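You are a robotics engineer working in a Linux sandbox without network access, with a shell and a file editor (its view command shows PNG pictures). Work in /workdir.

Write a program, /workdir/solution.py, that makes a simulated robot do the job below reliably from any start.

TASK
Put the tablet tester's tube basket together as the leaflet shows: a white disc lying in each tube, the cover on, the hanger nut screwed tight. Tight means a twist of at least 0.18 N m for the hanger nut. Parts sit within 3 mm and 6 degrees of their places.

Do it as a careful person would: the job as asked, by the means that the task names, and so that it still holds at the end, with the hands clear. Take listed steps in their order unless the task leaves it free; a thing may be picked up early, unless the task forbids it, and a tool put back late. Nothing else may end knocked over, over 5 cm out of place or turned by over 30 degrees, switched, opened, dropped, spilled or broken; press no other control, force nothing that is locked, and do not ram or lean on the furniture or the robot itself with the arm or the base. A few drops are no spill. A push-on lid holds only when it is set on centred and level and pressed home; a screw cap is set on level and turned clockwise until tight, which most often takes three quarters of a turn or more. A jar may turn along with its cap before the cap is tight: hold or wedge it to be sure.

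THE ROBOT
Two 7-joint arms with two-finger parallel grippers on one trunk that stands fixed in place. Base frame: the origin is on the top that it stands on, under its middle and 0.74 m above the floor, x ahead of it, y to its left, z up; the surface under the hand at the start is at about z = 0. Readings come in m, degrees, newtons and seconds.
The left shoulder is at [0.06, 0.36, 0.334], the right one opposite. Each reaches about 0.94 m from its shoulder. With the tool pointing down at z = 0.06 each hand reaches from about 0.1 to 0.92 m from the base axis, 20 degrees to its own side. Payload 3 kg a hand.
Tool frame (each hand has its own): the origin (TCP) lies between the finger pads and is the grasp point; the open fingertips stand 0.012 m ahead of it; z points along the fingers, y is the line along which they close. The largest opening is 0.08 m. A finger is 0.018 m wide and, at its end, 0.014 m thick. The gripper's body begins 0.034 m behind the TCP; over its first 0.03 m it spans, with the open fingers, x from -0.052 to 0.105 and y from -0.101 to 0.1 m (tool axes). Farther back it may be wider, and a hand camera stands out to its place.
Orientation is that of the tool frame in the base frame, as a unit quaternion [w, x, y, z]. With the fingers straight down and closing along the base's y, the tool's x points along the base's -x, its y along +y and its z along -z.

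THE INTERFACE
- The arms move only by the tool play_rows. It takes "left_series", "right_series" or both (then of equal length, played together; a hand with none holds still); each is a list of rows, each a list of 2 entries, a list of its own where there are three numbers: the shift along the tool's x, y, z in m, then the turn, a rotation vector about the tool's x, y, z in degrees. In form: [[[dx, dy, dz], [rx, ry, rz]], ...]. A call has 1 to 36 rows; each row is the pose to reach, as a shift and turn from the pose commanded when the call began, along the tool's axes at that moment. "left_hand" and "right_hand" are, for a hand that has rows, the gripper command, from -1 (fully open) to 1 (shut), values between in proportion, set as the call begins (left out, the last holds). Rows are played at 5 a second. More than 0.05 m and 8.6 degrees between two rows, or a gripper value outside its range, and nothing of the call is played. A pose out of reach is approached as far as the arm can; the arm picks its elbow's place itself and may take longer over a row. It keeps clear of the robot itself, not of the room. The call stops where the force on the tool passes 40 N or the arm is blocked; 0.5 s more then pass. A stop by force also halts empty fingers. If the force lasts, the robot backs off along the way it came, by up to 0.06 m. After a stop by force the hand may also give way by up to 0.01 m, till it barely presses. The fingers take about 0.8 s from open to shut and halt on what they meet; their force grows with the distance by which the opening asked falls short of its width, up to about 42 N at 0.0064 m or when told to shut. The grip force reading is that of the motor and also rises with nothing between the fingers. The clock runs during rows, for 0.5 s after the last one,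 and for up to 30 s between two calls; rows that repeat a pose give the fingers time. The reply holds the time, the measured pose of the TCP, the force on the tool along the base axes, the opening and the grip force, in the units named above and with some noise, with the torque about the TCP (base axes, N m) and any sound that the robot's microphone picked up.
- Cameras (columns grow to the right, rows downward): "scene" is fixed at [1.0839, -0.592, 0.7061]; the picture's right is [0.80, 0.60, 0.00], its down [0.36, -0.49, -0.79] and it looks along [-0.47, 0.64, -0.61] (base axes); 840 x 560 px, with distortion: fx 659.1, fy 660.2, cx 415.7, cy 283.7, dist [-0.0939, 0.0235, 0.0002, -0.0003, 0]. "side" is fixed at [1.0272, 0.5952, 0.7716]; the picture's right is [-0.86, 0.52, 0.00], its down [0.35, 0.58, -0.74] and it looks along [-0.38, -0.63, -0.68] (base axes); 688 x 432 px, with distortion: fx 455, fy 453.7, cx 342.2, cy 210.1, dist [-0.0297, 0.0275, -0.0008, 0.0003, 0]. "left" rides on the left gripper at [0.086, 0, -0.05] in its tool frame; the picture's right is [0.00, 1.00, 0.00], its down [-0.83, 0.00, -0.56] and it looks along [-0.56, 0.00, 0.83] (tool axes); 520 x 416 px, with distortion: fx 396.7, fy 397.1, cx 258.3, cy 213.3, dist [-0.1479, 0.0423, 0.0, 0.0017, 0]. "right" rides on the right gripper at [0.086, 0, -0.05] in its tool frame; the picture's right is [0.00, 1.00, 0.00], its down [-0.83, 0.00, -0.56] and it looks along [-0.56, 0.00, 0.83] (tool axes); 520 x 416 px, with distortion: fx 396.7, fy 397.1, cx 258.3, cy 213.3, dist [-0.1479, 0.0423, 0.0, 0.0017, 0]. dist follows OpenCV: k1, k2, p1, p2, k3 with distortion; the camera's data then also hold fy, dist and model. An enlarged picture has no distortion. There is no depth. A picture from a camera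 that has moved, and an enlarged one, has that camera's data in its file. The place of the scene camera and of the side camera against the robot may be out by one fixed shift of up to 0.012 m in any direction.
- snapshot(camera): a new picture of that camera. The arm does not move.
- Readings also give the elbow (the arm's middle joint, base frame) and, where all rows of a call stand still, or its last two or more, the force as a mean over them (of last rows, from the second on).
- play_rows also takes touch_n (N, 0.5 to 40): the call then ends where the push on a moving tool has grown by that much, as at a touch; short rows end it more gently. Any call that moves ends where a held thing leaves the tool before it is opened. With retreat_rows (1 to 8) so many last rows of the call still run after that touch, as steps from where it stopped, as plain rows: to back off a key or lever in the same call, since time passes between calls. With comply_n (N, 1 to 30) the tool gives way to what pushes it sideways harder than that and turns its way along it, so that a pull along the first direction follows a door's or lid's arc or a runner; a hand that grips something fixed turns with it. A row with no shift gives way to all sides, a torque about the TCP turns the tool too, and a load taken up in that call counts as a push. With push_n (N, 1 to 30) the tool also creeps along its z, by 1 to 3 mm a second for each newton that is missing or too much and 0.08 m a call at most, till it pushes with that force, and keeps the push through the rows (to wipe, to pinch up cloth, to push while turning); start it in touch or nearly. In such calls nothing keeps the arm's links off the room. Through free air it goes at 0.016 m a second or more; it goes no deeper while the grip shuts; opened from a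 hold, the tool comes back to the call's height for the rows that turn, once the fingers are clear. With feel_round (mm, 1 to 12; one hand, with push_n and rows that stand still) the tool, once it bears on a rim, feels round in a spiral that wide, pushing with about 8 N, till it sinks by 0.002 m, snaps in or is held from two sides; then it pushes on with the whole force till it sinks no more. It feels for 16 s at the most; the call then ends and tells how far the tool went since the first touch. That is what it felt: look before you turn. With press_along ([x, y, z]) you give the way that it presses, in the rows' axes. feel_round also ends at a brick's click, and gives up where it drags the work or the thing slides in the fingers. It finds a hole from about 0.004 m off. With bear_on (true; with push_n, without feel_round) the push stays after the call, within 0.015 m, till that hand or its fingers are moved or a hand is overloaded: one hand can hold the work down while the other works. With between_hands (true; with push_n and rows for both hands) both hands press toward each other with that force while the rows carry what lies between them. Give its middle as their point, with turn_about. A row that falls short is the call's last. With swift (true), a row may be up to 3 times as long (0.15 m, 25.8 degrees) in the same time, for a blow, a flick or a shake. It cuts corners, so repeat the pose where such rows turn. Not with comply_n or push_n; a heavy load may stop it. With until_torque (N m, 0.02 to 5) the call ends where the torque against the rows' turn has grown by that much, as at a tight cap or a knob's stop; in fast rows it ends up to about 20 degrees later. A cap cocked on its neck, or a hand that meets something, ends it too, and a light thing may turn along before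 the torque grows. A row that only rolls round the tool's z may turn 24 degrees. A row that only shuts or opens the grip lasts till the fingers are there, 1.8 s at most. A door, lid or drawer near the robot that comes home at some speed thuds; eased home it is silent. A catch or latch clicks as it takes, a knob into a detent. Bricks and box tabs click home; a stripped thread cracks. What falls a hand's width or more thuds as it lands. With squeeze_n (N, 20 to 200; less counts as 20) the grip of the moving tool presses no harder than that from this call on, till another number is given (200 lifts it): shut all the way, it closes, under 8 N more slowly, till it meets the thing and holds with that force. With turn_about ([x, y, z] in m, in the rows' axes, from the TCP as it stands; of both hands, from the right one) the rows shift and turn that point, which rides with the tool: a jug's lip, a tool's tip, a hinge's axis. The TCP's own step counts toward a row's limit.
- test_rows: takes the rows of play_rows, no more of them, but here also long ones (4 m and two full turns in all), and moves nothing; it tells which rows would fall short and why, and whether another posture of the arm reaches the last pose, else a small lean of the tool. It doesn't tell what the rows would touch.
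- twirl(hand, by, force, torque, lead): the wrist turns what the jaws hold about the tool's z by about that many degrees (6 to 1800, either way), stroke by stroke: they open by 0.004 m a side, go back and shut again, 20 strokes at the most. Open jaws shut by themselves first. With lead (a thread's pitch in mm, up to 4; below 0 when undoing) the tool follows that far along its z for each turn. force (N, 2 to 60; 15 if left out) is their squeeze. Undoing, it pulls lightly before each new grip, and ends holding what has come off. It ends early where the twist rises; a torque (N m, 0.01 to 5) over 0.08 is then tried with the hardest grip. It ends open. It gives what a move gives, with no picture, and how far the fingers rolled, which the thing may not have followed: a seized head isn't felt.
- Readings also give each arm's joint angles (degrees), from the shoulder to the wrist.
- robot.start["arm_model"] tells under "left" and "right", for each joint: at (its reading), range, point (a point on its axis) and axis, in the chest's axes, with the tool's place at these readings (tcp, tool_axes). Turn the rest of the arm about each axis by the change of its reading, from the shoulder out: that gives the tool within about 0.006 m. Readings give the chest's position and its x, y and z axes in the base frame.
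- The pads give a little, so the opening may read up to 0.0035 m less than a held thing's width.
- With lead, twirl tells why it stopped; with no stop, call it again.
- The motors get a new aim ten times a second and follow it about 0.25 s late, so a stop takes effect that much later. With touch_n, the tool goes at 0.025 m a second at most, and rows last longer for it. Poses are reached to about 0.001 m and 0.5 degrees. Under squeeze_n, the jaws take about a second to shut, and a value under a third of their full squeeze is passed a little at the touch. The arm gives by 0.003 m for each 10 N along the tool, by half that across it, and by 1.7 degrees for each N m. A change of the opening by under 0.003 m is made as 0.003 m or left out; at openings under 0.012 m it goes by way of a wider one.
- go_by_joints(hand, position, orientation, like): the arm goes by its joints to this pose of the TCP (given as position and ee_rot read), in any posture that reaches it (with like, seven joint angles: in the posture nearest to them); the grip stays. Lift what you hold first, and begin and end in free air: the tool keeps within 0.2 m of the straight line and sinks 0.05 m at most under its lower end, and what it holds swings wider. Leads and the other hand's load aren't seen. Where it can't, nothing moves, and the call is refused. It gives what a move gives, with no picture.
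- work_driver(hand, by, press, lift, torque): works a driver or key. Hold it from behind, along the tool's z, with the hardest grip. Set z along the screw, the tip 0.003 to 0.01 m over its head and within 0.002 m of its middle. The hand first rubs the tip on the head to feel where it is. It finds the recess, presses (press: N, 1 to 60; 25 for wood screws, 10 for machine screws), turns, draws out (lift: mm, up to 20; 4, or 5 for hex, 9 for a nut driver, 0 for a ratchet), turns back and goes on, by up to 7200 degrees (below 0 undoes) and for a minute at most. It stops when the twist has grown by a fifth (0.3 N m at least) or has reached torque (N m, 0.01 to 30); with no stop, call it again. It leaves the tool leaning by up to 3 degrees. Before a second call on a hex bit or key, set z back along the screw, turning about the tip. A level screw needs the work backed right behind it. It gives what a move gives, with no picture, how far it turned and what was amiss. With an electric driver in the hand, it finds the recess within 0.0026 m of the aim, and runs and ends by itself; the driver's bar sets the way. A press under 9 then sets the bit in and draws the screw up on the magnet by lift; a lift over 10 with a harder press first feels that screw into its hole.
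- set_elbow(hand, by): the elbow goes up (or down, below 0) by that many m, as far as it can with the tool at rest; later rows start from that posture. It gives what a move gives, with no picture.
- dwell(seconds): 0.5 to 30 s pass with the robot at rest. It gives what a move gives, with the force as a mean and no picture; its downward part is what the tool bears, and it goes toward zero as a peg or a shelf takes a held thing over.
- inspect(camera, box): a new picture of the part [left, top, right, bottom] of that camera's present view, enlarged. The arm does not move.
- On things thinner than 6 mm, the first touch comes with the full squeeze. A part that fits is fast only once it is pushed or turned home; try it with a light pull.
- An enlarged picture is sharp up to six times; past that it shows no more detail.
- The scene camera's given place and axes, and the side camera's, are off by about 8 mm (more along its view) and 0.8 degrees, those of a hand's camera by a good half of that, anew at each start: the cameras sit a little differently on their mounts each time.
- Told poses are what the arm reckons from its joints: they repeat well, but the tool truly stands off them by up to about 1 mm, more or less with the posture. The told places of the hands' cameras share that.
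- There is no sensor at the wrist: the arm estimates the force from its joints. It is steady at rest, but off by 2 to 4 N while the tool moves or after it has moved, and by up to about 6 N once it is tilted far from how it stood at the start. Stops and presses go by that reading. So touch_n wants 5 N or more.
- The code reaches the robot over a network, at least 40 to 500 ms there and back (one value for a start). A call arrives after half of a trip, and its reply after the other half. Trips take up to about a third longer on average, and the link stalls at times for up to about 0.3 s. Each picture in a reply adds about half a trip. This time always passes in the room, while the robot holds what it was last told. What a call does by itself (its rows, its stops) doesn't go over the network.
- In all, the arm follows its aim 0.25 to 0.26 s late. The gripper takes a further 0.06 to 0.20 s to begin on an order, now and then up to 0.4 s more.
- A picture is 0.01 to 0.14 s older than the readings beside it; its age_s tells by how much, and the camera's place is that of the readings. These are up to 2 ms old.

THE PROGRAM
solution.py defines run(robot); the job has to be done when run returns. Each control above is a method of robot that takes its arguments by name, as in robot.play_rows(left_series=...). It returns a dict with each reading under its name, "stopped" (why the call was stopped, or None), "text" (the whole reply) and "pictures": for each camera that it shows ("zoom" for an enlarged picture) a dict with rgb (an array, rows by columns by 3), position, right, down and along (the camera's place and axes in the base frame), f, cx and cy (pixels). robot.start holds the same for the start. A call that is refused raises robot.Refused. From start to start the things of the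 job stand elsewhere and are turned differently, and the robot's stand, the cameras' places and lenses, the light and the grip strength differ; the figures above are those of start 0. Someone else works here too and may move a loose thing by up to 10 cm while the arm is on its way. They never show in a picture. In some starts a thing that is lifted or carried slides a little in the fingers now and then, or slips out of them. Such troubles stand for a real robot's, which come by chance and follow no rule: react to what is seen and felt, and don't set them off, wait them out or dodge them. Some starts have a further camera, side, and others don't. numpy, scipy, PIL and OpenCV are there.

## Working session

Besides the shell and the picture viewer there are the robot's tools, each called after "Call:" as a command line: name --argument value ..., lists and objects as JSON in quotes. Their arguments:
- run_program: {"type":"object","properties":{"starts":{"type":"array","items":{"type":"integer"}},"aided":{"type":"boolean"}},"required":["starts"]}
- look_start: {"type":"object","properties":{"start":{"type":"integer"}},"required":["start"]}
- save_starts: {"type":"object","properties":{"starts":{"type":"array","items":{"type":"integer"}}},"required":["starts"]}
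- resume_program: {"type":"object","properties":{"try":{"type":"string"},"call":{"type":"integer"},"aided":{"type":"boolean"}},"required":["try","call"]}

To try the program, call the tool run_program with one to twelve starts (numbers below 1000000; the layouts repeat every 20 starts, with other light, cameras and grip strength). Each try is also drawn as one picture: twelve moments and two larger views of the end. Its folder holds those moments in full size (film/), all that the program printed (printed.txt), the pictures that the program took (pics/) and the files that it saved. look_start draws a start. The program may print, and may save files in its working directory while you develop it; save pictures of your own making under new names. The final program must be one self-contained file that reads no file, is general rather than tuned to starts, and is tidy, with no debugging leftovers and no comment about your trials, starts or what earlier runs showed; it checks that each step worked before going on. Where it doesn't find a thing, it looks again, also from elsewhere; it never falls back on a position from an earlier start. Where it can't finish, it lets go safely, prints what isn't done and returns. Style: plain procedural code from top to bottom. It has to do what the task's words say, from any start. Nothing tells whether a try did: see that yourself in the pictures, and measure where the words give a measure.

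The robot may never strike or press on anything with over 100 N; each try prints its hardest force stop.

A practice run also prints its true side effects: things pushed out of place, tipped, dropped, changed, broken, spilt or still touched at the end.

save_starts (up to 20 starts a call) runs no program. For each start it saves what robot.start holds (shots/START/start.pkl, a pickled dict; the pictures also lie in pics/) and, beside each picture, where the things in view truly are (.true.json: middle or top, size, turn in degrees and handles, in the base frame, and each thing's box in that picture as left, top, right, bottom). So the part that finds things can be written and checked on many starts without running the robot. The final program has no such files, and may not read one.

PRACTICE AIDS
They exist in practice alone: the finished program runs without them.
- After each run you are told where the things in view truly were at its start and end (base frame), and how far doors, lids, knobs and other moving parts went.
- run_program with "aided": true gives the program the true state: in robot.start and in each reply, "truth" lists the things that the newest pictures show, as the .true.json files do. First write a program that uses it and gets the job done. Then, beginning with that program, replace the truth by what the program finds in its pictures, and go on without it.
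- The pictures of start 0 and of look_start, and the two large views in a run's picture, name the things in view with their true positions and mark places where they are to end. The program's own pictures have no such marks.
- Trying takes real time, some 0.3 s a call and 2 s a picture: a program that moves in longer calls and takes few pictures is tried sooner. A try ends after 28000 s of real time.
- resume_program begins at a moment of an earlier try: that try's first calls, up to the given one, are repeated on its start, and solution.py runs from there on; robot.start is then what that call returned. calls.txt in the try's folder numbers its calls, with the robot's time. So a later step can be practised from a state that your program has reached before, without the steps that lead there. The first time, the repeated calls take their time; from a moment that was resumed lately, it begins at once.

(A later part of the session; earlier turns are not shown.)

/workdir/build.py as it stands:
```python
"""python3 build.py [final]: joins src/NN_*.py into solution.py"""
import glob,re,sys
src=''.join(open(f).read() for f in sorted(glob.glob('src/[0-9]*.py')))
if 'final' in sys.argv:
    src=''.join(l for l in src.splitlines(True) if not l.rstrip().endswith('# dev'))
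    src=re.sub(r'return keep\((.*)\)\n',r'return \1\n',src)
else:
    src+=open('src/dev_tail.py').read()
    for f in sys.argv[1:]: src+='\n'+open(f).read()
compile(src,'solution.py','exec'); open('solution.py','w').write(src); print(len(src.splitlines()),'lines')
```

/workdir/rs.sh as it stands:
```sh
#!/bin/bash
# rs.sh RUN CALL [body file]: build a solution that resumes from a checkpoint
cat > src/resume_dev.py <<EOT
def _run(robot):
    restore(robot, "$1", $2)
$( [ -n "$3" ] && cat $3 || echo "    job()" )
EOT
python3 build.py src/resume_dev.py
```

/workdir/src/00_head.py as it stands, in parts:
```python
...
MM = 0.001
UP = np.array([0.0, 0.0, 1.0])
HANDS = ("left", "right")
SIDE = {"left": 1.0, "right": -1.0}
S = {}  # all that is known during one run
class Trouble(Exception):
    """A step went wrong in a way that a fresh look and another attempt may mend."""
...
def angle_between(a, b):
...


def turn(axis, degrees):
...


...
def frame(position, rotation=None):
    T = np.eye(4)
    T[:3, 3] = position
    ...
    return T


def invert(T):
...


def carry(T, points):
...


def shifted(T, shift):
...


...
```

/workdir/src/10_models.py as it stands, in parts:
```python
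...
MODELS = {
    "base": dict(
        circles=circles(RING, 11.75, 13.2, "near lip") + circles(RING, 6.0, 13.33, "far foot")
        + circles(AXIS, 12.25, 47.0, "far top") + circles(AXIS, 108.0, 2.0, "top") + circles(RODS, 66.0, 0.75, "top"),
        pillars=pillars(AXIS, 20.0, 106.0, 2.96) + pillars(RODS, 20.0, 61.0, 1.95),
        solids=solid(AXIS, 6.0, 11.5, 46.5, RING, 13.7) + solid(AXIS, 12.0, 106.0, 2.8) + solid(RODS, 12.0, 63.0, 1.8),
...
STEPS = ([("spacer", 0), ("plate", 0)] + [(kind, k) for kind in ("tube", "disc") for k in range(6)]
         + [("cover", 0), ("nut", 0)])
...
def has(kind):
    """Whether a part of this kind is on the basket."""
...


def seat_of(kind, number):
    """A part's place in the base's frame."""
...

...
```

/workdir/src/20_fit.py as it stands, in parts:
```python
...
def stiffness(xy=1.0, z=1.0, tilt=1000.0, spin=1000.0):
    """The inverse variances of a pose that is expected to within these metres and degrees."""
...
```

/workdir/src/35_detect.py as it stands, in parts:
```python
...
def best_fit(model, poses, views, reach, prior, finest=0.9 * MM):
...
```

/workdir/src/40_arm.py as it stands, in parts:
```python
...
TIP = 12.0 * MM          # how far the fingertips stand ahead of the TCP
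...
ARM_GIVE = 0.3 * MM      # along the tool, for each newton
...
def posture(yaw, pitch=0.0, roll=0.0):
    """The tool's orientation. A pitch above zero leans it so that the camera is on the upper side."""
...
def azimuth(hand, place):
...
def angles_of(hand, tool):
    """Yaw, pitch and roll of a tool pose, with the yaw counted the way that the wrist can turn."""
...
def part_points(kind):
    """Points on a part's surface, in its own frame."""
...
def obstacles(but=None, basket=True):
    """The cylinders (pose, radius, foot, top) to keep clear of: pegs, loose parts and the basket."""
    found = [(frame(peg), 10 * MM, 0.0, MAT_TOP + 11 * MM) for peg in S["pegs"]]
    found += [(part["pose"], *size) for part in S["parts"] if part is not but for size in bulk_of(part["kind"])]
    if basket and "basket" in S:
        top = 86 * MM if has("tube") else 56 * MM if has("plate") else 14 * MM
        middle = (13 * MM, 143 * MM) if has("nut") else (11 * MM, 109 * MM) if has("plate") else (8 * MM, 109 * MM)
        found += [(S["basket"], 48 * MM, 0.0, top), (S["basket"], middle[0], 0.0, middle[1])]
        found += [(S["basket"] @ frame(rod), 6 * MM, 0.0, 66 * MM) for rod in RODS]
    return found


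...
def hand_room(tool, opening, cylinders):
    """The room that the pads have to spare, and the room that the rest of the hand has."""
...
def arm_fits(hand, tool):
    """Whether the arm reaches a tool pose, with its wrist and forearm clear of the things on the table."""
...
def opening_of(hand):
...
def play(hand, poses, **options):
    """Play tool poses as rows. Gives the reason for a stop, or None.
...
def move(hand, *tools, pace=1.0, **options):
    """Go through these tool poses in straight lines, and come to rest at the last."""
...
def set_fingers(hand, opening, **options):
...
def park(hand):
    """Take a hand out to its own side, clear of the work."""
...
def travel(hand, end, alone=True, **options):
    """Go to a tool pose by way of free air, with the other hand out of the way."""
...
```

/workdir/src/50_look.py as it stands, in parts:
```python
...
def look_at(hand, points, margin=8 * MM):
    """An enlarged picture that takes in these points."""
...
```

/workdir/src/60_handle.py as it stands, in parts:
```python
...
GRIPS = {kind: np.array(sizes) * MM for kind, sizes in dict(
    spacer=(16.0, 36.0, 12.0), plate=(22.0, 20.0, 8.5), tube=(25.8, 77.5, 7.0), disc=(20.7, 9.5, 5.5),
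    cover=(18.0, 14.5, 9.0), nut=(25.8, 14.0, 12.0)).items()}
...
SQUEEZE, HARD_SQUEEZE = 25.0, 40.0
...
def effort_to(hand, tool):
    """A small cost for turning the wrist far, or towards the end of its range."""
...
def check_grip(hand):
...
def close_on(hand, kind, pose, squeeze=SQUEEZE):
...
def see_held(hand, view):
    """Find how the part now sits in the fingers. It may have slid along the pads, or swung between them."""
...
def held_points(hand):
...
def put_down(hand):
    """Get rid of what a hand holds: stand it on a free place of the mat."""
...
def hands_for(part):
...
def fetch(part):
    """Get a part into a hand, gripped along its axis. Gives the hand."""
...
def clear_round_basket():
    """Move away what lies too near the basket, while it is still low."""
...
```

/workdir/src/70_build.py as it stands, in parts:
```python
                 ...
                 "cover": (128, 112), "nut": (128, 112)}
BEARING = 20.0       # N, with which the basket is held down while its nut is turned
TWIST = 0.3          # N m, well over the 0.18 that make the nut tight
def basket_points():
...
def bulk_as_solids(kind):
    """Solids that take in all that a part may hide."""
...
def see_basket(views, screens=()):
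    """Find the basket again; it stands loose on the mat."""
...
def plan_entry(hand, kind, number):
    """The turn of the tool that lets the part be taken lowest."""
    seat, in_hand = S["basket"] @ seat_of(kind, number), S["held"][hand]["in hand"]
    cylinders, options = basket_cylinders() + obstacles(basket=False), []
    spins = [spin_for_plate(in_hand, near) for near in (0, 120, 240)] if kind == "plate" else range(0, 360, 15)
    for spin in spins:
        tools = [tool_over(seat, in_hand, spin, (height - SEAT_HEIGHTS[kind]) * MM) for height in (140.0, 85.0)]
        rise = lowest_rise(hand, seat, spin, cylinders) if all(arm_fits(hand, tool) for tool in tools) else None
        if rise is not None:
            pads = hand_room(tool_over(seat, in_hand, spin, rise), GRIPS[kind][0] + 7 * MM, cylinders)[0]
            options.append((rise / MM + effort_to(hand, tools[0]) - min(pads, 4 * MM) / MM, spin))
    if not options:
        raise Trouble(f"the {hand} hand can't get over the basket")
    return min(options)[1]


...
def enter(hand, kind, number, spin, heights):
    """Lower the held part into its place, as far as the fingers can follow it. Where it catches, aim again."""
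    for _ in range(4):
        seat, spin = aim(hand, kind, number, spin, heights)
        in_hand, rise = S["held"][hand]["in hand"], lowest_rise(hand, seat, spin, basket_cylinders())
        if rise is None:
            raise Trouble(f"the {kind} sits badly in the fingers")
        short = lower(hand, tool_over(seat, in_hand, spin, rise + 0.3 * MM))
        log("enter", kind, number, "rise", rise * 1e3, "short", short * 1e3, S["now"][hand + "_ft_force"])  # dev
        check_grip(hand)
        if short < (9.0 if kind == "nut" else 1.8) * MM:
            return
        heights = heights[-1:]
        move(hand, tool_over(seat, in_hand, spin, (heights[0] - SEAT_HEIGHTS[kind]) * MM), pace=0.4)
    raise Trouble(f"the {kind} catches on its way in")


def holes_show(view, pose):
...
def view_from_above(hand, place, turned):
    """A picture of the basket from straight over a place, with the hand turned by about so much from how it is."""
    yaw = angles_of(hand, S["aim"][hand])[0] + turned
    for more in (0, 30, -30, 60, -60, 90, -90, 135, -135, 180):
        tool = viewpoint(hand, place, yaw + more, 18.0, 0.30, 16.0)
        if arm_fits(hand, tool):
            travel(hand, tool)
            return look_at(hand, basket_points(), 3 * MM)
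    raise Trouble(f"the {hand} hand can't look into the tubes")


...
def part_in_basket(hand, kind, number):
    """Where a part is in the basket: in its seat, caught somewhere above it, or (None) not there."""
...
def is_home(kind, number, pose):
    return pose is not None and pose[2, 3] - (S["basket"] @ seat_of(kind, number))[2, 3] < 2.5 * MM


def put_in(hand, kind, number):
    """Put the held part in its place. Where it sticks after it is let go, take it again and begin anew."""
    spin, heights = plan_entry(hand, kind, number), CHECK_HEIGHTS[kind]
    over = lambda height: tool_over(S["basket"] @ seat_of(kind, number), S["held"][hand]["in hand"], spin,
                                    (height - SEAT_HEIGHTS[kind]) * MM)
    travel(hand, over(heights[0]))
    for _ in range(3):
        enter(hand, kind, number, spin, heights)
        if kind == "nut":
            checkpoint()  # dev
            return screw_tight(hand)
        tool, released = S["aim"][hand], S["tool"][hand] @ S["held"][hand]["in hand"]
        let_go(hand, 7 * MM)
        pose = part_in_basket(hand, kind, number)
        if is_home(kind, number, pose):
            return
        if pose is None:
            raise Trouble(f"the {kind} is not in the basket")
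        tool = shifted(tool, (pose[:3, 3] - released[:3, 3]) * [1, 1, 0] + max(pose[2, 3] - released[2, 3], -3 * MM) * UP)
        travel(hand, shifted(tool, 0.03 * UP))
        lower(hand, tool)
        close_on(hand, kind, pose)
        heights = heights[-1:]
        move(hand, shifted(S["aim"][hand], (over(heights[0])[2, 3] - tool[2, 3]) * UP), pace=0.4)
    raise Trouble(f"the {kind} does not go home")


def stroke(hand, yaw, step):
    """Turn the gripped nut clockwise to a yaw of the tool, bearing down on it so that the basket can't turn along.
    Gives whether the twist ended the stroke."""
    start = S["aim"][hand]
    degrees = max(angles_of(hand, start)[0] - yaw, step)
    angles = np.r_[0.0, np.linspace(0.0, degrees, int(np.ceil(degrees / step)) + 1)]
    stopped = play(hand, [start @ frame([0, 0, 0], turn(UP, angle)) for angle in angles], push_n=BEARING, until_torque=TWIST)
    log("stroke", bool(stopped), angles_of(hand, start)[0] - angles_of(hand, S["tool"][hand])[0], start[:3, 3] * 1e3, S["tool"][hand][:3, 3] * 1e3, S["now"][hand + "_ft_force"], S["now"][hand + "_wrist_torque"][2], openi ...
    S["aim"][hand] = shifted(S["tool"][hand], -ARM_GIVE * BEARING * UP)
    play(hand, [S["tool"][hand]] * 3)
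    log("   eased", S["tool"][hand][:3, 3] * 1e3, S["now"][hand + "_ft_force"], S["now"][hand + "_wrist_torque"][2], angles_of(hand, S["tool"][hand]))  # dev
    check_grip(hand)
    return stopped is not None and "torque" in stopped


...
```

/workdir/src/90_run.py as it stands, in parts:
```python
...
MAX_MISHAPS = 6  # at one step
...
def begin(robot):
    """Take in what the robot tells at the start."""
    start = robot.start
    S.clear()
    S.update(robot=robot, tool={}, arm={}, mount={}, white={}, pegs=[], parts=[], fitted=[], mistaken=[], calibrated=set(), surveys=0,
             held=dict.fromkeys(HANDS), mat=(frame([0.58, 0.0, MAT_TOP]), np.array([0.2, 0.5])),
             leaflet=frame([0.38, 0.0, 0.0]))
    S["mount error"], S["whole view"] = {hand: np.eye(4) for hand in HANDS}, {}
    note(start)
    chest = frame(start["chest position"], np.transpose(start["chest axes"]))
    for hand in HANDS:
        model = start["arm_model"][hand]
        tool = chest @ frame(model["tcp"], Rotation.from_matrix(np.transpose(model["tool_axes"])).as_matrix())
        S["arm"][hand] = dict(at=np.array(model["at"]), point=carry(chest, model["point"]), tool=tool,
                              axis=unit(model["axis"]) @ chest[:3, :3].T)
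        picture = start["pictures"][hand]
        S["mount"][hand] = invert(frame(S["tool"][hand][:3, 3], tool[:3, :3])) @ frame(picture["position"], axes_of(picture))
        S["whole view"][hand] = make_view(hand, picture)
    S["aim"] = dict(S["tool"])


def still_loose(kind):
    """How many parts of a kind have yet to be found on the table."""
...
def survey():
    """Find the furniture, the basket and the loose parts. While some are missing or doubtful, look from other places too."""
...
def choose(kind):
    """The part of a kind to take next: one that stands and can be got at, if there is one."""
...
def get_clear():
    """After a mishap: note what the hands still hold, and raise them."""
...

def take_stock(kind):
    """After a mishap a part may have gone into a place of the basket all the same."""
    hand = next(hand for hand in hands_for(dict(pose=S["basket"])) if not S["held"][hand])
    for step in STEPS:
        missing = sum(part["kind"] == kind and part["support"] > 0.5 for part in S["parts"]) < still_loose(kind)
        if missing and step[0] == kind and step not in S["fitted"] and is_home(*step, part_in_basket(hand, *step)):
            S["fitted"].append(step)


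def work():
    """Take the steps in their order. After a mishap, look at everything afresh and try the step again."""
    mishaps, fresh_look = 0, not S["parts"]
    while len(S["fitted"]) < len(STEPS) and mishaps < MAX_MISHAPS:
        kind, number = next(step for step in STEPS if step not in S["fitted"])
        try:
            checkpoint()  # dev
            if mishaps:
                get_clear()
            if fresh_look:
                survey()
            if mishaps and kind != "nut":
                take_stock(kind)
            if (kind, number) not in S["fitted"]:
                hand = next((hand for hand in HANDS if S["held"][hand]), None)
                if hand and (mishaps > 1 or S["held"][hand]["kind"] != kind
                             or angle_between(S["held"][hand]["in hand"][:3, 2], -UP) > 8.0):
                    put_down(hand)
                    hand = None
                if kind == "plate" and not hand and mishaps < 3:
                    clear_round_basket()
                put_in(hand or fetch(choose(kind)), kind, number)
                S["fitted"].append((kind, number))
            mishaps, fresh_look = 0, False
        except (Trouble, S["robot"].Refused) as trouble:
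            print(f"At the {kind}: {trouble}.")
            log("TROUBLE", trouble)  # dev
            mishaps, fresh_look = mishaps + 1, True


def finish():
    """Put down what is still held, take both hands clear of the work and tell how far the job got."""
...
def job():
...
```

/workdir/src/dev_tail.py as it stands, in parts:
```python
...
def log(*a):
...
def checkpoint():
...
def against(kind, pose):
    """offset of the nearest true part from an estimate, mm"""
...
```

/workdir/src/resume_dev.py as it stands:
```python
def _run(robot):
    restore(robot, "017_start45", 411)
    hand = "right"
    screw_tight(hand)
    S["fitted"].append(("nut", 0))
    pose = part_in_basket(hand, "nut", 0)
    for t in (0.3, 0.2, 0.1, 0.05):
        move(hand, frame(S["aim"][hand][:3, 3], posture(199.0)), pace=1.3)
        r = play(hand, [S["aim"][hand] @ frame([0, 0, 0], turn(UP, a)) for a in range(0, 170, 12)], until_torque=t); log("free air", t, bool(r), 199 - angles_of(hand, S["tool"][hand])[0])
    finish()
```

```bash
cd /workdir && cat src/35_detect.py
```

```text
# ---------------------------------------------------------------- finding things in the survey pictures

CELL = 1.5 * MM
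PLAN_CORNER = np.array([0.15, -0.69])
PLAN_SHAPE = (480, 920)  # rows run along x, columns along y


def plan_place(row, column):
    return np.stack([PLAN_CORNER[0] + CELL * row, PLAN_CORNER[1] + CELL * column, 0.0 * row], axis=-1)


def plan_cells(places):
    """Places in the base frame as (column, row) in the plan."""
    return (np.asarray(places)[..., 1::-1] - PLAN_CORNER[::-1]) / CELL


def table_colour(views):
    pixels = np.concatenate([view["rgb"][:300:3, ::3].reshape(-1, 3) for view in views]).astype(float)
    light = pixels.sum(axis=1)
    return np.median(pixels[light > np.percentile(light, 70)], axis=0)


def colour_layers(view):
    """How much each pixel looks like the mat or like each material, without the lens's distortion."""
    red, green, blue = cv2.split(cv2.GaussianBlur(colours_of(view), (0, 0), 0.8) + 0.01)
    light, reddish, bluish = (red + green + blue) / 3, np.log(red / green), np.log(blue / green)
    layers = dict(
        seen=np.ones_like(light), light=light + 3 * np.clip(bluish, -0.02, 0.05),
        green=(reddish < -0.25) & (bluish < 0.02) & (bluish > -0.2), blue=(bluish > 0.3) & (reddish < 0),
        brass=(bluish < -0.25) & (reddish > -0.3), dark=(light < 0.36) & (reddish > -0.25) & (np.abs(bluish) < 0.25),
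        glass=(bluish > 0.02) & (bluish < 0.25) & (reddish < -0.02) & (reddish > -0.36) & (light > 0.38),
        pale=(bluish > 0.015) & (bluish < 0.25) & (reddish > -0.11) & (light > 0.45))
    in_the_way = [[[x, side * (view["opening"] / 2 + y), z] for x in (-0.012, 0.012) for y in (-0.002, 0.025)
                   for z in (-0.03, 0.013)] for side in (-1, 1)]
    held = S["held"][view["hand"]]
    for corners in in_the_way + ([carry(held["in hand"], part_points(held["kind"]))] if held else []):
        pixels = project(view, carry(view["tool"], corners))[0].astype(np.int32)
        cv2.fillConvexPoly(layers["seen"], cv2.convexHull(pixels), 0)
    lens = np.array([[view["focal"][0], 0, view["centre"][0]], [0, view["focal"][1], view["centre"][1]], [0, 0, 1]])
    view["lens"] = cv2.getOptimalNewCameraMatrix(lens, view["dist"], light.shape[::-1], 1)[0]
    maps = cv2.initUndistortRectifyMap(lens, view["dist"], None, view["lens"], light.shape[::-1], cv2.CV_32FC1)
    view["layers"] = {name: cv2.remap((layer * layers["seen"]).astype(np.float32), *maps, cv2.INTER_LINEAR)
                      for name, layer in layers.items()}


def plan_of(views, name, *heights):
    """One colour layer of all views, laid onto level planes at these heights and averaged."""
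    total, count = np.zeros(PLAN_SHAPE, np.float32), np.zeros(PLAN_SHAPE, np.float32)
    for view in views:
        for z in heights:
            cell_to_base = np.array([[0, CELL, PLAN_CORNER[0]], [CELL, 0, PLAN_CORNER[1]], [0, 0, z], [0, 0, 1]])
            warp = view["lens"] @ (invert(camera_of(view)) @ cell_to_base)[:3]
            for sums, layer in ((total, name), (count, "seen")):
                sums += cv2.warpPerspective(view["layers"][layer], warp, PLAN_SHAPE[::-1],
                                            flags=cv2.INTER_LINEAR | cv2.WARP_INVERSE_MAP)
    return total / np.maximum(count, 0.5 * len(heights))


def ring_mean(plan, inner, outer):
    """The plan's mean over a ring round each cell; the radii are in mm."""
    steps = np.arange(-int(outer * MM / CELL), int(outer * MM / CELL) + 1) * CELL / MM
    radius = np.hypot(*np.meshgrid(steps, steps))
    kernel = ((radius >= inner) & (radius <= outer)).astype(np.float32)
    return cv2.filter2D(plan, -1, kernel / kernel.sum())


def peaks(score, least, apart, most):
    """The places of the best scores."""
    score, places = cv2.GaussianBlur(score.astype(np.float32), (0, 0), 1.0), []
    while len(places) < most and score.max() > least:
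        row, column = np.unravel_index(score.argmax(), score.shape)
        places.append(plan_place(row, column))
        cv2.circle(score, (int(column), int(row)), int(apart / CELL), 0.0, -1)
    return places


def find_mat(views):
    """The mat's pose (at the middle of its top) and half its size, the wooden rim included."""
    green = cv2.morphologyEx((plan_of(views, "green", MAT_TOP) > 0.5).astype(np.uint8), cv2.MORPH_OPEN, np.ones((5, 5)))
    outlines = cv2.findContours(green, cv2.RETR_EXTERNAL, cv2.CHAIN_APPROX_NONE)[0]
    if not outlines:
        raise Trouble("the mat is not in view")
    box = cv2.boxPoints(cv2.minAreaRect(max(outlines, key=cv2.contourArea)))
    corners = plan_place(box[:, 1], box[:, 0])
    sides = sorted([corners[1] - corners[0], corners[2] - corners[1]], key=norm)
    pose = frame(corners.mean(axis=0) + MAT_TOP * UP, turn(UP, wrap(bearing(sides[1]) - 90, 180)))
    return pose, np.array([norm(sides[0]), norm(sides[1])]) / 2 + 3.0 * MM


def beyond_mat(places):
    """How far outside the mat's edge places lie; below zero on the mat."""
    pose, half = S["mat"]
    return (np.abs(carry(invert(pose), places)[..., :2]) - half).max(axis=-1)


def ground(place):
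    return MAT_TOP if beyond_mat(place) < 0 else 0.0


def find_table(views):
    """Which cells of the plan are table top near the mat. The table's far edge runs along the mat's."""
    pose, half = S["mat"]
    xs = half[0] + np.arange(0.012, 0.15, CELL)
    places = carry(pose, np.stack(np.broadcast_arrays(xs[:, None], np.linspace(-0.4, 0.4, 100), 0.0), axis=-1))
    light = np.median(sample(plan_of(views, "light", 0.0), plan_cells(places)), axis=1)
    edge = xs[2 + np.abs(light[4:] - light[:-4]).argmax()]
    places = plan_place(*np.indices(PLAN_SHAPE))
    return (beyond_mat(places) < 0.16) & (carry(invert(pose), places)[..., 0] < edge) & (np.abs(places[..., 1]) < 0.58)


def find_leaflet(views):
    """The pose of the leaflet's board: at the middle of its lower edge, with x towards the mat."""
    light = plan_of(views, "light", 3 * MM)
    line = np.clip(cv2.GaussianBlur(light, (0, 0), 4.0) - cv2.GaussianBlur(light, (0, 0), 0.8), -0.08, 0.08)
    paper = plan_of(views, "pale", 10 * MM)
    xs, ys = np.arange(0.18, 0.48, CELL), np.arange(-0.4, 0.4, 4 * MM)
    length, best = int(LEAFLET[0] / (4 * MM)), (-1.0, None)
    for yaw in np.arange(-30.0, 30.1, 0.5):
        places = np.stack(np.broadcast_arrays(xs[:, None] - 0.33, ys[None, :], 0.0), axis=-1) @ turn(UP, yaw).T
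        places[..., 0] += 0.33
        cells, back = plan_cells(places), plan_cells(places - 15 * MM * heading(yaw))
        front = plan_cells(places + 12 * MM * heading(yaw))
        merit = (5 * sample(line, cells) + sample(paper, back) - sample(paper, front)) * (beyond_mat(places) > 0.02)
        merit = ndimage.uniform_filter1d(merit - 0.25, length, axis=1, mode="constant")
        if merit.max() > best[0]:
            best = (merit.max(), frame(places[np.unravel_index(merit.argmax(), merit.shape)], turn(UP, yaw)))
    return best[1]


def views_on(views, place, most=4):
    """The views that show a place best."""
    good = [view for view in views if in_picture(view, project(view, place)[0], 15)
            and not behind_fingers(view, place[None])[0]]
    return sorted(good, key=lambda view: angle_between(camera_of(view)[:3, 2], place - camera_of(view)[:3, 3]))[:most]


def middle_of(kind, pose):
    return carry(pose, [0.0, 0.0, 7 * MM if kind == "nut" else MODELS[kind]["height"] / 2])


def resting(kind, place, axis=UP, height=None):
    """The pose of a part whose middle is over the place, standing or lying on what is there."""
    back = middle_of(kind, np.eye(4))[2]
    if height is None:
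        height = ground(place) + (back if axis[2] > 0.5 else MODELS[kind]["radius"])
    return frame(np.r_[place[:2], height] - back * axis, swing(UP, axis))


def level(pose, height):
    """The pose stood straight, with its foot at this height."""
    return frame(np.r_[pose[:2, 3], height], swing(pose[:3, 2], UP) @ pose[:3, :3])


def resting_poses(kind, place):
    """The ways in which a part may rest at a place: standing, lying or leaning on the mat's edge."""
    poses = [resting(kind, place)]
    if abs(beyond_mat(place)) < 0.012:
        poses.append(shifted(poses[0], (MAT_TOP - 2 * ground(place)) * UP))
    if kind not in ("plate", "cover"):
        poses += [resting(kind, place, heading(yaw)) for yaw in range(0, 360 if kind == "nut" else 180, 30)]
    if kind in ("disc", "plate", "cover") and abs(beyond_mat(place)) < MODELS[kind]["radius"]:
        outward = unit([beyond_mat(place + MM * axis) - beyond_mat(place - MM * axis) for axis in np.eye(3)])
        lean, height = {"disc": (42.0, 10 * MM), "plate": (10.0, 18 * MM), "cover": (11.0, 15 * MM)}[kind]
        poses.append(resting(kind, place, turn(np.cross(UP, outward), lean) @ UP, height))
    return poses


def spins_of(pose, views, height=7 * MM):
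    """The pose of the base or the plate, turned so that its six holes match the picture, in both ways that can be."""
    spins = np.arange(0.0, 60.0, 2.0)
    spots = (RING[:, None] + 9 * MM * heading(45.0 * np.arange(8))).reshape(-1, 3) + height * UP
    blue = np.zeros(len(spins))
    for view in views:
        colours = colours_of(view)
        pixels = project(view, carry(pose, [spots @ turn(UP, spin).T for spin in spins]))[0]
        blue += sample(colours[..., 2] - colours[..., 1], pixels).mean(axis=1)
    return [pose @ frame([0, 0, 0], turn(UP, spins[blue.argmin()] + more)) for more in (0.0, 60.0)]


def best_fit(model, poses, views, reach, prior, finest=0.9 * MM):
    return max((fit(model, pose, views, reach, prior, finest=finest) for pose in poses), key=lambda found: found[1])


def nut_poses(views, place):
    """How the nut may rest, from its brass outline: the body is the thickest part and the ring the farthest."""
    column, row = np.round(plan_cells(place)).astype(int)
    near = np.hypot(*(np.indices(PLAN_SHAPE) - np.array([row, column])[:, None, None])) < 48 * MM / CELL
    brass = near & (plan_of(views, "brass", ground(place) + 12 * MM) > 0.4) & (np.abs(beyond_mat(
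        plan_place(*np.indices(PLAN_SHAPE)))) > 4 * MM)
    spots = plan_place(*np.nonzero(brass)) - place
    far = spots[np.linalg.norm(spots, axis=1) > 17 * MM]
    return [resting("nut", place)] + ([resting("nut", place, unit(far.mean(axis=0)))] if len(far) else [])


def round_patches(plan, free):
    """The places where a colour covers a patch as wide as the basket."""
    return peaks((ring_mean(plan, 0, 46) + ring_mean(plan, 38, 46) - 2 * ring_mean(plan, 50, 58)) * free, 0.25, 0.07, 3)


def guesses(views, kind, free):
    """For each likely place of a kind of part, the poses that it may have there."""
    if kind == "plate":
        for place in round_patches(plan_of(views, "blue", 17 * MM), free):
            yield [spun for pose in resting_poses(kind, place) for spun in spins_of(pose, views_on(views, place))]
    elif kind == "cover":
        for place in round_patches(plan_of(views, "pale", 10 * MM), free):
            yield resting_poses(kind, place)
    elif kind == "nut":
        for place in peaks(ring_mean(plan_of(views, "brass", 19 * MM), 0, 10) * free, 0.4, 0.05, 2):
            yield nut_poses(views, place)
    elif kind == "tube":
        glass = plan_of(views, "glass", 0.025, 0.04, 0.055, 0.07)
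        for place in peaks(ring_mean(glass, 0, 12) * free, 0.25, 0.022, 14):
            yield [resting(kind, place + step) for step in np.r_[AXIS, 7 * MM * heading(60.0 * np.arange(6))]]
        glass = plan_of(views, "glass", 0.016)
        for place in peaks(ring_mean(glass, 0, 38) * (ring_mean(glass, 0, 10) > 0.55) * free, 0.2, 0.04, 8):
            circle = heading(np.arange(0.0, 180.0, 5.0))
            lengthwise = place + circle[:, None] * np.linspace(-0.036, 0.036, 19)[:, None]
            match = sample(ring_mean(glass, 0, 9), plan_cells(lengthwise)).mean(axis=1)
            yield [resting(kind, place, circle[match.argmax()])]
    elif kind == "spacer":
        top = MAT_TOP + 36 * MM
        light = plan_of(views, "light", top)
        score = (ring_mean(light, 4, 7.5) - ring_mean(light, 0, 3)) * ring_mean(plan_of(views, "pale", top), 4, 7.5)
        for place in peaks(score * free, 0.04, 0.02, 4):
            yield [resting(kind, place)]
        if S["surveys"] > 1:
            for place in peaks(ring_mean(plan_of(views, "pale", 14 * MM), 0, 12) * free, 0.2, 0.03, 10):
                yield resting_poses(kind, place)
    else:
        light = np.where(beyond_mat(plan_place(*np.indices(PLAN_SHAPE))) < 0, plan_of(views, "light", 17 * MM),
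                         plan_of(views, "light", 11 * MM))
        bumps = cv2.morphologyEx(light, cv2.MORPH_TOPHAT, np.ones((19, 19)))
        for place in peaks((ring_mean(bumps, 0, 8) - ring_mean(bumps, 14, 20)) * free, 0.05, 0.02, 12):
            yield resting_poses(kind, place)


def footprint(kind, pose, margin):
    """The cells of the plan that a part covers."""
    model = MODELS[kind]
    ends = plan_cells(carry(pose, [[0, 0, 0], [0, 0, model["height"]]])).round().astype(int)
    return cv2.line(np.zeros(PLAN_SHAPE, np.uint8), *map(tuple, ends), 1, int(2 * (model["radius"] + margin) / CELL))


def find_parts(views, kind, count, free):
    """The parts of a kind that the pictures bear out best. Their cells are taken off the free ones."""
    found = []
    for poses in guesses(views, kind, free) if count else []:
        near = views_on(views, middle_of(kind, poses[0]))
        if near:
            pose, support = best_fit(MODELS[kind], poses, near, 4 * MM, stiffness(6 * MM, 1.5 * MM, 3.0, 10.0))
            middle = middle_of(kind, pose)
            doubts = sum(other == kind and norm(place - middle) < 0.015 for other, place in S["mistaken"])
            doubts += kind in ("disc", "spacer") and np.all(np.abs(carry(invert(S["label"]), middle)[:2]) < [0.02, 0.07])
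            found.append(dict(kind=kind, pose=pose, support=support * 0.6 ** doubts))
    S.setdefault("dev found", {})[kind] = found  # dev
    parts = []
    for part in sorted(found, key=lambda part: -part["support"]):
        column, row = plan_cells(middle_of(kind, part["pose"])).round().astype(int)
        if len(parts) < count and part["support"] > 0.3 and free[row, column]:
            parts.append(part)
            free &= footprint(kind, part["pose"], 3 * MM) == 0
    return parts


def find_basket(views):
    """Poses that the basket may have, the likeliest first. Each picture is fitted alone, as the cameras may not be
    calibrated yet, and what looks more like the loose guide plate goes last."""
    holes = 52 * MM if has("plate") else 7 * MM
    plan = plan_of(views, "blue", MAT_TOP + 10 * MM, MAT_TOP + holes)
    prior, found = stiffness(8 * MM, 1.5 * MM, 0.5, 10.0), []
    for place in round_patches(plan, open_table()):
        fits, merit = [], 0.0
        for view in views_on(views, place + holes * UP, 3):
            poses = spins_of(resting("base", place), [view], holes)
            fits.append(best_fit(basket_model(), poses, [view], 7 * MM, prior))
            merit += fits[-1][1] - (0.0 if has("plate") else best_fit(MODELS["plate"], poses, [view], 7 * MM, prior)[1])
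        if fits:
            found.append((merit / len(fits), max(fits, key=lambda one: one[1])[0]))
    log("find basket", [(merit, pose[:3, 3] * 1e3) for merit, pose in found])  # dev
    return [level(pose, ground(pose[:3, 3])) for _, pose in sorted(found, key=lambda one: -one[0])]


def find_label(views):
    """The pose of the printed strip on the mat, whose letters can pass for edges of small parts."""
    pose, half = S["mat"]
    xs, ys = (np.arange(4 * MM - size, size - 4 * MM, CELL) for size in half)
    places = carry(pose, np.stack(np.broadcast_arrays(xs[:, None], ys[None, :], 0.0), axis=-1))
    light = sample(plan_of(views, "light", MAT_TOP), plan_cells(places))
    strip = ndimage.uniform_filter(light - cv2.morphologyEx(light, cv2.MORPH_OPEN, np.ones((31, 1))), (9, 75), mode="constant")
    return frame(places[np.unravel_index(strip.argmax(), strip.shape)], pose[:3, :3])


def find_furniture(views):
    S["mat"] = find_mat(views)
    S["table"], S["leaflet"], S["label"] = find_table(views), find_leaflet(views), find_label(views)


def open_table():
    """The cells of the plan where a part may lie."""
    behind = carry(invert(S["leaflet"]), plan_place(*np.indices(PLAN_SHAPE)))
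    leaflet = (behind[..., 0] < 5 * MM) & (np.abs(behind[..., 1]) < LEAFLET[0] / 2 + 0.01 - 0.4 * behind[..., 0])
    return S["table"] & ~leaflet


def find_loose(views, counts):
    """The loose parts, so many of each kind at most, and the mat's pegs, which are as large as discs but black."""
    free = open_table() & (footprint("base", S["basket"], 3 * MM) == 0)
    parts = [part for kind in ("plate", "cover", "nut", "tube") for part in find_parts(views, kind, counts[kind], free)]
    on_mat = beyond_mat(plan_place(*np.indices(PLAN_SHAPE))) < -0.01
    pegs = peaks(ring_mean(plan_of(views, "dark", 17 * MM), 0, 8) * on_mat * free, 0.3, 0.03, 8)
    for peg in pegs:
        free &= footprint("disc", frame(peg), 3 * MM) == 0
    return parts + [part for kind in ("spacer", "disc") for part in find_parts(views, kind, counts[kind], free)], pegs
```

```bash
cd /workdir && cp -r src src_bak_0130 && python3 - <<'E'
p='src/70_build.py'
s=open(p).read()
a=s.index('def stroke(hand')
new='''def stroke(hand, degrees, step=8.0):
    """Turn the gripped nut clockwise, bearing down on it so that the basket can't turn along.
    Gives whether the twist ended the stroke."""
    start = S["aim"][hand]
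    axis = frame((start @ S["held"][hand]["in hand"])[:3, 3])
    angles = np.r_[0.0, np.linspace(0.0, degrees, int(np.ceil(degrees / step)) + 1)]
    stopped = play(hand, [axis @ frame([0, 0, 0], turn(UP, -angle)) @ invert(axis) @ start for angle in angles],
                   push_n=BEARING, until_torque=TWIST)
    log("stroke", bool(stopped), angles_of(hand, start)[0] - angles_of(hand, S["tool"][hand])[0], start[:3, 3] * 1e3, S["tool"][hand][:3, 3] * 1e3, S["now"][hand + "_ft_force"], S["now"][hand + "_wrist_torque"][2], opening_of(hand) * 1e3)  # dev
    if not stopped:
        S["aim"][hand] = shifted(S["tool"][hand], -ARM_GIVE * BEARING * UP)
        play(hand, [S["tool"][hand]] * 3)
    check_grip(hand)
    return stopped is not None and "torque" in stopped


def over_nut(nut, yaw, rise=0.0):
    return frame(nut[:3, 3] + (GRIPS["nut"][1] - GRIPS["nut"][2] + TIP + rise) * UP, posture(yaw))


def stroke_range(hand):
    """The tool's yaws at which it can turn the nut, from the start of a stroke to its end."""
    seat, runs = S["basket"] @ seat_of("nut", 0), [[]]
    for yaw in azimuth(hand, seat[:3, 3]) - 45.0 * SIDE[hand] + np.arange(108.0, -109.0, -12.0):
        tool = over_nut(seat, yaw)
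        if hand_room(tool, 0.04, obstacles(basket=False))[1] > 5 * MM and arm_fits(hand, tool):
            runs[-1].append(yaw)
        else:
            runs.append([])
    return max(runs, key=len)


def nut_on_post(hand, expected):
    """Where the nut is on its post, as seen from between the open fingers."""
    view = look_at(hand, np.r_[basket_points(), carry(expected, part_points("nut"))], 3 * MM)
    see_basket([view], [(bulk_as_solids("nut"), expected)])
    poses = [frame(np.r_[S["basket"][:2, 3], expected[2, 3] + rise * MM]) for rise in (0, -3, 3)]
    pose, support = best_fit(MODELS["nut"], poses, [view], 2.0 * MM, stiffness(0.3 * MM, 2 * MM, 0.2, 1.0), 0.35 * MM)
    log("nut on post", support, pose[:3, 3] * 1e3, "rise", (pose[2, 3] - S["basket"][2, 3]) * 1e3 - 98, against("nut", pose), [t["yaw"] for t in S.get("dev truth") or [] if t["name"][-3:] in ("ase", "nut")])  # dev
    if support < 0.5:
        raise Trouble("the nut is not on its post")
    return pose


def screw_tight():
    """Screw the nut down, stroke by stroke, until it is on its seat and two strokes running have ended at the twist."""
    hand = max(hands_for(dict(pose=S["basket"])), key=lambda hand: len(stroke_range(hand)))
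    yaws, twists = stroke_range(hand), 0
    if len(yaws) < 4:
        raise Trouble("no hand has room to turn the nut")
    nut, opening = shifted(S["basket"] @ seat_of("nut", 0), 3 * MM * UP), GRIPS["nut"][0] + 14 * MM
    travel(hand, over_nut(nut, yaws[0], 0.05), **{hand + "_hand": 1.0 - opening / 0.04})
    for _ in range(int(3600 / (yaws[0] - yaws[-1])) + 3):
        move(hand, over_nut(nut, angles_of(hand, S["aim"][hand])[0], 6 * MM), pace=0.5, touch_n=8.0)
        move(hand, over_nut(nut, yaws[0], 6 * MM), pace=1.3)
        nut = nut_on_post(hand, nut)
        move(hand, over_nut(nut, yaws[0]), pace=0.4, touch_n=8.0)
        try:
            close_on(hand, "nut", nut, HARD_SQUEEZE)
            ended = stroke(hand, 36.0, 3.0) if twists else stroke(hand, yaws[0] - yaws[-1])
        finally:
            S["held"][hand] = None
            set_fingers(hand, opening)
        twists = twists + 1 if ended else 0
        nut[:2, 3] = S["tool"][hand][:2, 3]
        if twists >= 2 and nut[2, 3] - (S["basket"] @ seat_of("nut", 0))[2, 3] < 1.2 * MM:
            S["tight"] = True
            return
        if twists >= 4:
            raise Trouble("the nut jams above its seat")
    raise Trouble("the nut does not get tight")
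'''
s=s[:a]+new
old=s[s.index('        if kind == "nut":\n            checkpoint()'):s.index('        tool, released = S["aim"][hand]')]
s=s.replace(old,'''        if kind == "nut":
            checkpoint()  # dev
            set_fingers(hand, 0.0, squeeze_n=HARD_SQUEEZE)
            stroke(hand, max(24.0, angles_of(hand, S["aim"][hand])[0] - stroke_range(hand)[-1]))
''')
s=s.replace('''        check_grip(hand)
        if short < (9.0 if kind == "nut" else 1.8) * MM:
            return
''','''        check_grip(hand)
        if kind == "nut":
            see_held(hand, look_at(hand, held_points(hand)))
            short = (S["tool"][hand] @ S["held"][hand]["in hand"])[2, 3] - seat[2, 3]
            log("nut foot", short * 1e3)  # dev
        if short < (THREAD if kind == "nut" else 1.8 * MM):
            return
''')
s=s.replace('''    return pose is not None and pose[2, 3] - (S["basket"] @ seat_of(kind, number))[2, 3] < 2.5 * MM
''','''    most = THREAD if kind == "nut" else 2.5 * MM
    return pose is not None and pose[2, 3] - (S["basket"] @ seat_of(kind, number))[2, 3] < most
''')
s=s.replace('''BEARING = 20.0 ''','''THREAD = 7.6 * MM    # a nut less high than this over its seat is on the post, not on top of it
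BEARING = 20.0 ''')
s=s.replace('''            options.append((rise / MM + effort_to(hand, tools[0]) - min(pads, 4 * MM) / MM, spin))
''','''            ahead = angles_of(hand, tools[0])[0] / 40 if kind == "nut" else 0.0
            options.append((rise / MM + effort_to(hand, tools[0]) - min(pads, 4 * MM) / MM - ahead, spin))
''')
open(p,'w').write(s)

p='src/90_run.py'
s=open(p).read()
a=s.index('def take_stock'); b=s.index('def job')
new='''def take_stock(kind):
    """After a mishap a part may have gone into a place of the basket all the same."""
    hand = next(hand for hand in hands_for(dict(pose=S["basket"])) if not S["held"][hand])
    for step in STEPS:
        missing = sum(part["kind"] == kind and part["support"] > 0.5 for part in S["parts"]) < still_loose(kind)
        if missing and step[0] == kind and step not in S["fitted"] and is_home(*step, part_in_basket(hand, *step)):
            S["fitted"].append(step)


def fit_part(kind, number, mishaps):
    """Get a part of this kind, unless a hand still holds one well, and put it in its place."""
    hand = next((hand for hand in HANDS if S["held"][hand]), None)
    if hand and (mishaps > 1 or S["held"][hand]["kind"] != kind or angle_between(S["held"][hand]["in hand"][:3, 2], -UP) > 8.0):
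        put_down(hand)
        hand = None
    if kind == "plate" and not hand and mishaps < 3:
        clear_round_basket()
    put_in(hand or fetch(choose(kind)), kind, number)
    S["fitted"].append((kind, number))


def next_step():
    return next((step for step in STEPS if step not in S["fitted"]), None)


def work():
    """Take the steps in their order. After a mishap, look at everything afresh and try the step again."""
    mishaps, in_all = 0, 0
    while not S["tight"] and mishaps < MAX_MISHAPS and in_all < 4 * MAX_MISHAPS:
        try:
            checkpoint()  # dev
            if mishaps:
                get_clear()
                S["fitted"] = [step for step in S["fitted"] if step[0] != "nut"]
            if mishaps or not S["surveys"]:
                survey()
            if mishaps:
                take_stock(next_step()[0])
            if next_step():
                fit_part(*next_step(), mishaps)
            else:
                screw_tight()
            mishaps = 0
        except (Trouble, S["robot"].Refused) as trouble:
            print(f"At the {(next_step() or STEPS[-1])[0]}: {trouble}.")
            log("TROUBLE", trouble)  # dev
            mishaps, in_all = mishaps + 1, in_all + 1


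def finish():
    """Put down what is still held, take both hands clear of the work and tell how far the job got."""
    for hand in HANDS:
        for tidy in (get_clear, lambda: S["held"][hand] and put_down(hand), lambda: park(hand)):
            try:
                tidy()
            except (Trouble, S["robot"].Refused) as trouble:
                print(f"While clearing away: {trouble}.")
    undone = [kind for kind, number in STEPS if (kind, number) not in S["fitted"]] + ["tightening the nut"]
    print("The basket is together and its nut is tight." if S["tight"] else "Not done: " + ", ".join(undone) + ".")


'''
s=s[:a]+new+s[b:]
s=s.replace('''calibrated=set(), surveys=0,
             held''','''calibrated=set(),
             surveys=0, tight=False, held''')
open(p,'w').write(s)

p='src/40_arm.py'
s=open(p).read()
s=s.replace('''middle = (13 * MM, 143 * MM) if has("nut") else (11 * MM, 109 * MM) if has("plate") else (8 * MM, 109 * MM)''','''middle = (13 * MM, 149 * MM) if S["nut tried"] else (11 * MM if has("plate") else 8 * MM, 109 * MM)''')
open(p,'w').write(s)
E
sed -i 's/surveys=0, tight=False, held/surveys=0, tight=False, held/' src/90_run.py
python3 - <<'E'
p='/workdir/src/90_run.py'
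s=open(p).read()
s=s.replace('''    S["mount error"], S["whole view"] = {hand: np.eye(4) for hand in HANDS}, {}''','''    S["mount error"], S["whole view"], S["nut tried"] = {hand: np.eye(4) for hand in HANDS}, {}, False''')
open(p,'w').write(s)
p='/workdir/src/70_build.py'
s=open(p).read()
s=s.replace('''            checkpoint()  # dev
            set_fingers(hand, 0.0, squeeze_n=HARD_SQUEEZE)
''','''            S["nut tried"] = True
            set_fingers(hand, 0.0, squeeze_n=HARD_SQUEEZE)
''')
open(p,'w').write(s)
E
grep -n CHECKPOINT runs/017_start45/log.txt; sed -n '/^def put_in/,/^def stroke/p' src/70_build.py
```

```text
1: 616.0 c376 v-1 CHECKPOINT 376 fitted 15
25: 679.1 c411 v9 CHECKPOINT 411 fitted 15
def put_in(hand, kind, number):
    """Put the held part in its place. Where it sticks after it is let go, take it again and begin anew."""
    spin, heights = plan_entry(hand, kind, number), CHECK_HEIGHTS[kind]
    over = lambda height: tool_over(S["basket"] @ seat_of(kind, number), S["held"][hand]["in hand"], spin,
                                    (height - SEAT_HEIGHTS[kind]) * MM)
    travel(hand, over(heights[0]))
    for _ in range(3):
        enter(hand, kind, number, spin, heights)
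        if kind == "nut":
            S["nut tried"] = True
            set_fingers(hand, 0.0, squeeze_n=HARD_SQUEEZE)
            stroke(hand, max(24.0, angles_of(hand, S["aim"][hand])[0] - stroke_range(hand)[-1]))
        tool, released = S["aim"][hand], S["tool"][hand] @ S["held"][hand]["in hand"]
        let_go(hand, 7 * MM)
        pose = part_in_basket(hand, kind, number)
        if is_home(kind, number, pose):
            return
        if pose is None:
            raise Trouble(f"the {kind} is not in the basket")
        tool = shifted(tool, (pose[:3, 3] - released[:3, 3]) * [1, 1, 0] + max(pose[2, 3] - released[2, 3], -3 * MM) * UP)
        travel(hand, shifted(tool, 0.03 * UP))
        lower(hand, tool)
        close_on(hand, kind, pose)
        heights = heights[-1:]
        move(hand, shifted(S["aim"][hand], (over(heights[0])[2, 3] - tool[2, 3]) * UP), pace=0.4)
    raise Trouble(f"the {kind} does not go home")


def stroke(hand, degrees, step=8.0):
```

```bash
cd /workdir && python3 - <<'E'
p='/workdir/src/70_build.py'
s=open(p).read()
s=s.replace('''            stroke(hand, max(24.0, angles_of(hand, S["aim"][hand])[0] - stroke_range(hand)[-1]))
''','''            yaw = angles_of(hand, S["aim"][hand])[0]
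            stroke(hand, np.clip(yaw - min(stroke_range(hand), default=yaw), 24.0, 200.0))
''')
open(p,'w').write(s)
E
cat > src/b1.txt <<'E'
    S["tight"] = S["nut tried"] = False
    job()
E
./rs.sh 017_start45 376 src/b1.txt
```

```text
2031 lines
```

Call:
resume_program --try "017_start45" --call 376 --aided true

```text
start 45: the program ran to its end; ended at 905 s after 136 calls; force stops 0; side effects: none; picture: runs/024_start45/film.png
truly, at the start (base frame, m): basket base middle [0.579, -0.011, 0.063], turned 7.0 degrees; basket spacer middle [0.656, 0.009, 0.027], turned -165.0 degrees; basket guide plate middle [0.684, 0.175, 0.019], turned 138.0 degrees; basket tube middle [0.703, -0.26, 0.048], turned 16.0 degrees; basket disc middle [0.598, 0.356, 0.014], turned -89.0 degrees; basket tube middle [0.664, -0.116, 0.048], turned 90.0 degrees; basket disc middle [0.646, 0.08, 0.014], turned -53.0 degrees; basket tube middle [0.461, -0.031, 0.048], turned -18.0 degrees; basket disc middle [0.72, 0.3, 0.014], turned 145.0 degrees; basket tube middle [0.462, -0.32, 0.048], turned 98.0 degrees; basket disc middle [0.63, 0.27, 0.014], turned -86.0 degrees; basket tube middle [0.564, -0.106, 0.048], turned -62.0 degrees; basket disc middle [0.503, 0.082, 0.014], turned 101.0 degrees; basket tube middle [0.704, 0.043, 0.048], turned -136.0 degrees; basket disc middle [0.488, 0.38, 0.014], turned -146.0 degrees; basket cover middle [0.464, 0.267, 0.016], turned 67.0 degrees
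truly, at the end (base frame, m): basket base middle [0.588, -0.006, 0.063], turned 6.0 degrees; basket spacer middle [0.587, -0.006, 0.04], turned -114.0 degrees; basket guide plate middle [0.587, -0.006, 0.068], turned 126.0 degrees; basket tube middle [0.605, -0.031, 0.054], turned 66.0 degrees; basket disc middle [0.569, 0.019, 0.02], turned -96.0 degrees; basket tube middle [0.618, -0.003, 0.054], turned 66.0 degrees; basket disc middle [0.6, 0.022, 0.02], turned -48.0 degrees; basket tube middle [0.6, 0.022, 0.054], turned 33.0 degrees; basket disc middle [0.575, -0.034, 0.02], turned 151.0 degrees; basket disc middle [0.619, -0.003, 0.02], turned -110.0 degrees; basket tube middle [0.569, 0.019, 0.054], turned -102.0 degrees; basket tube middle [0.575, -0.034, 0.054], turned -145.0 degrees; basket disc middle [0.606, -0.031, 0.02], turned -143.0 degrees; basket cover middle [0.588, -0.006, 0.1], turned 73.0 degrees; hanger nut middle [0.588, -0.006, 0.129], turned 80.0 degrees
The basket is together and its nut is tight.
```

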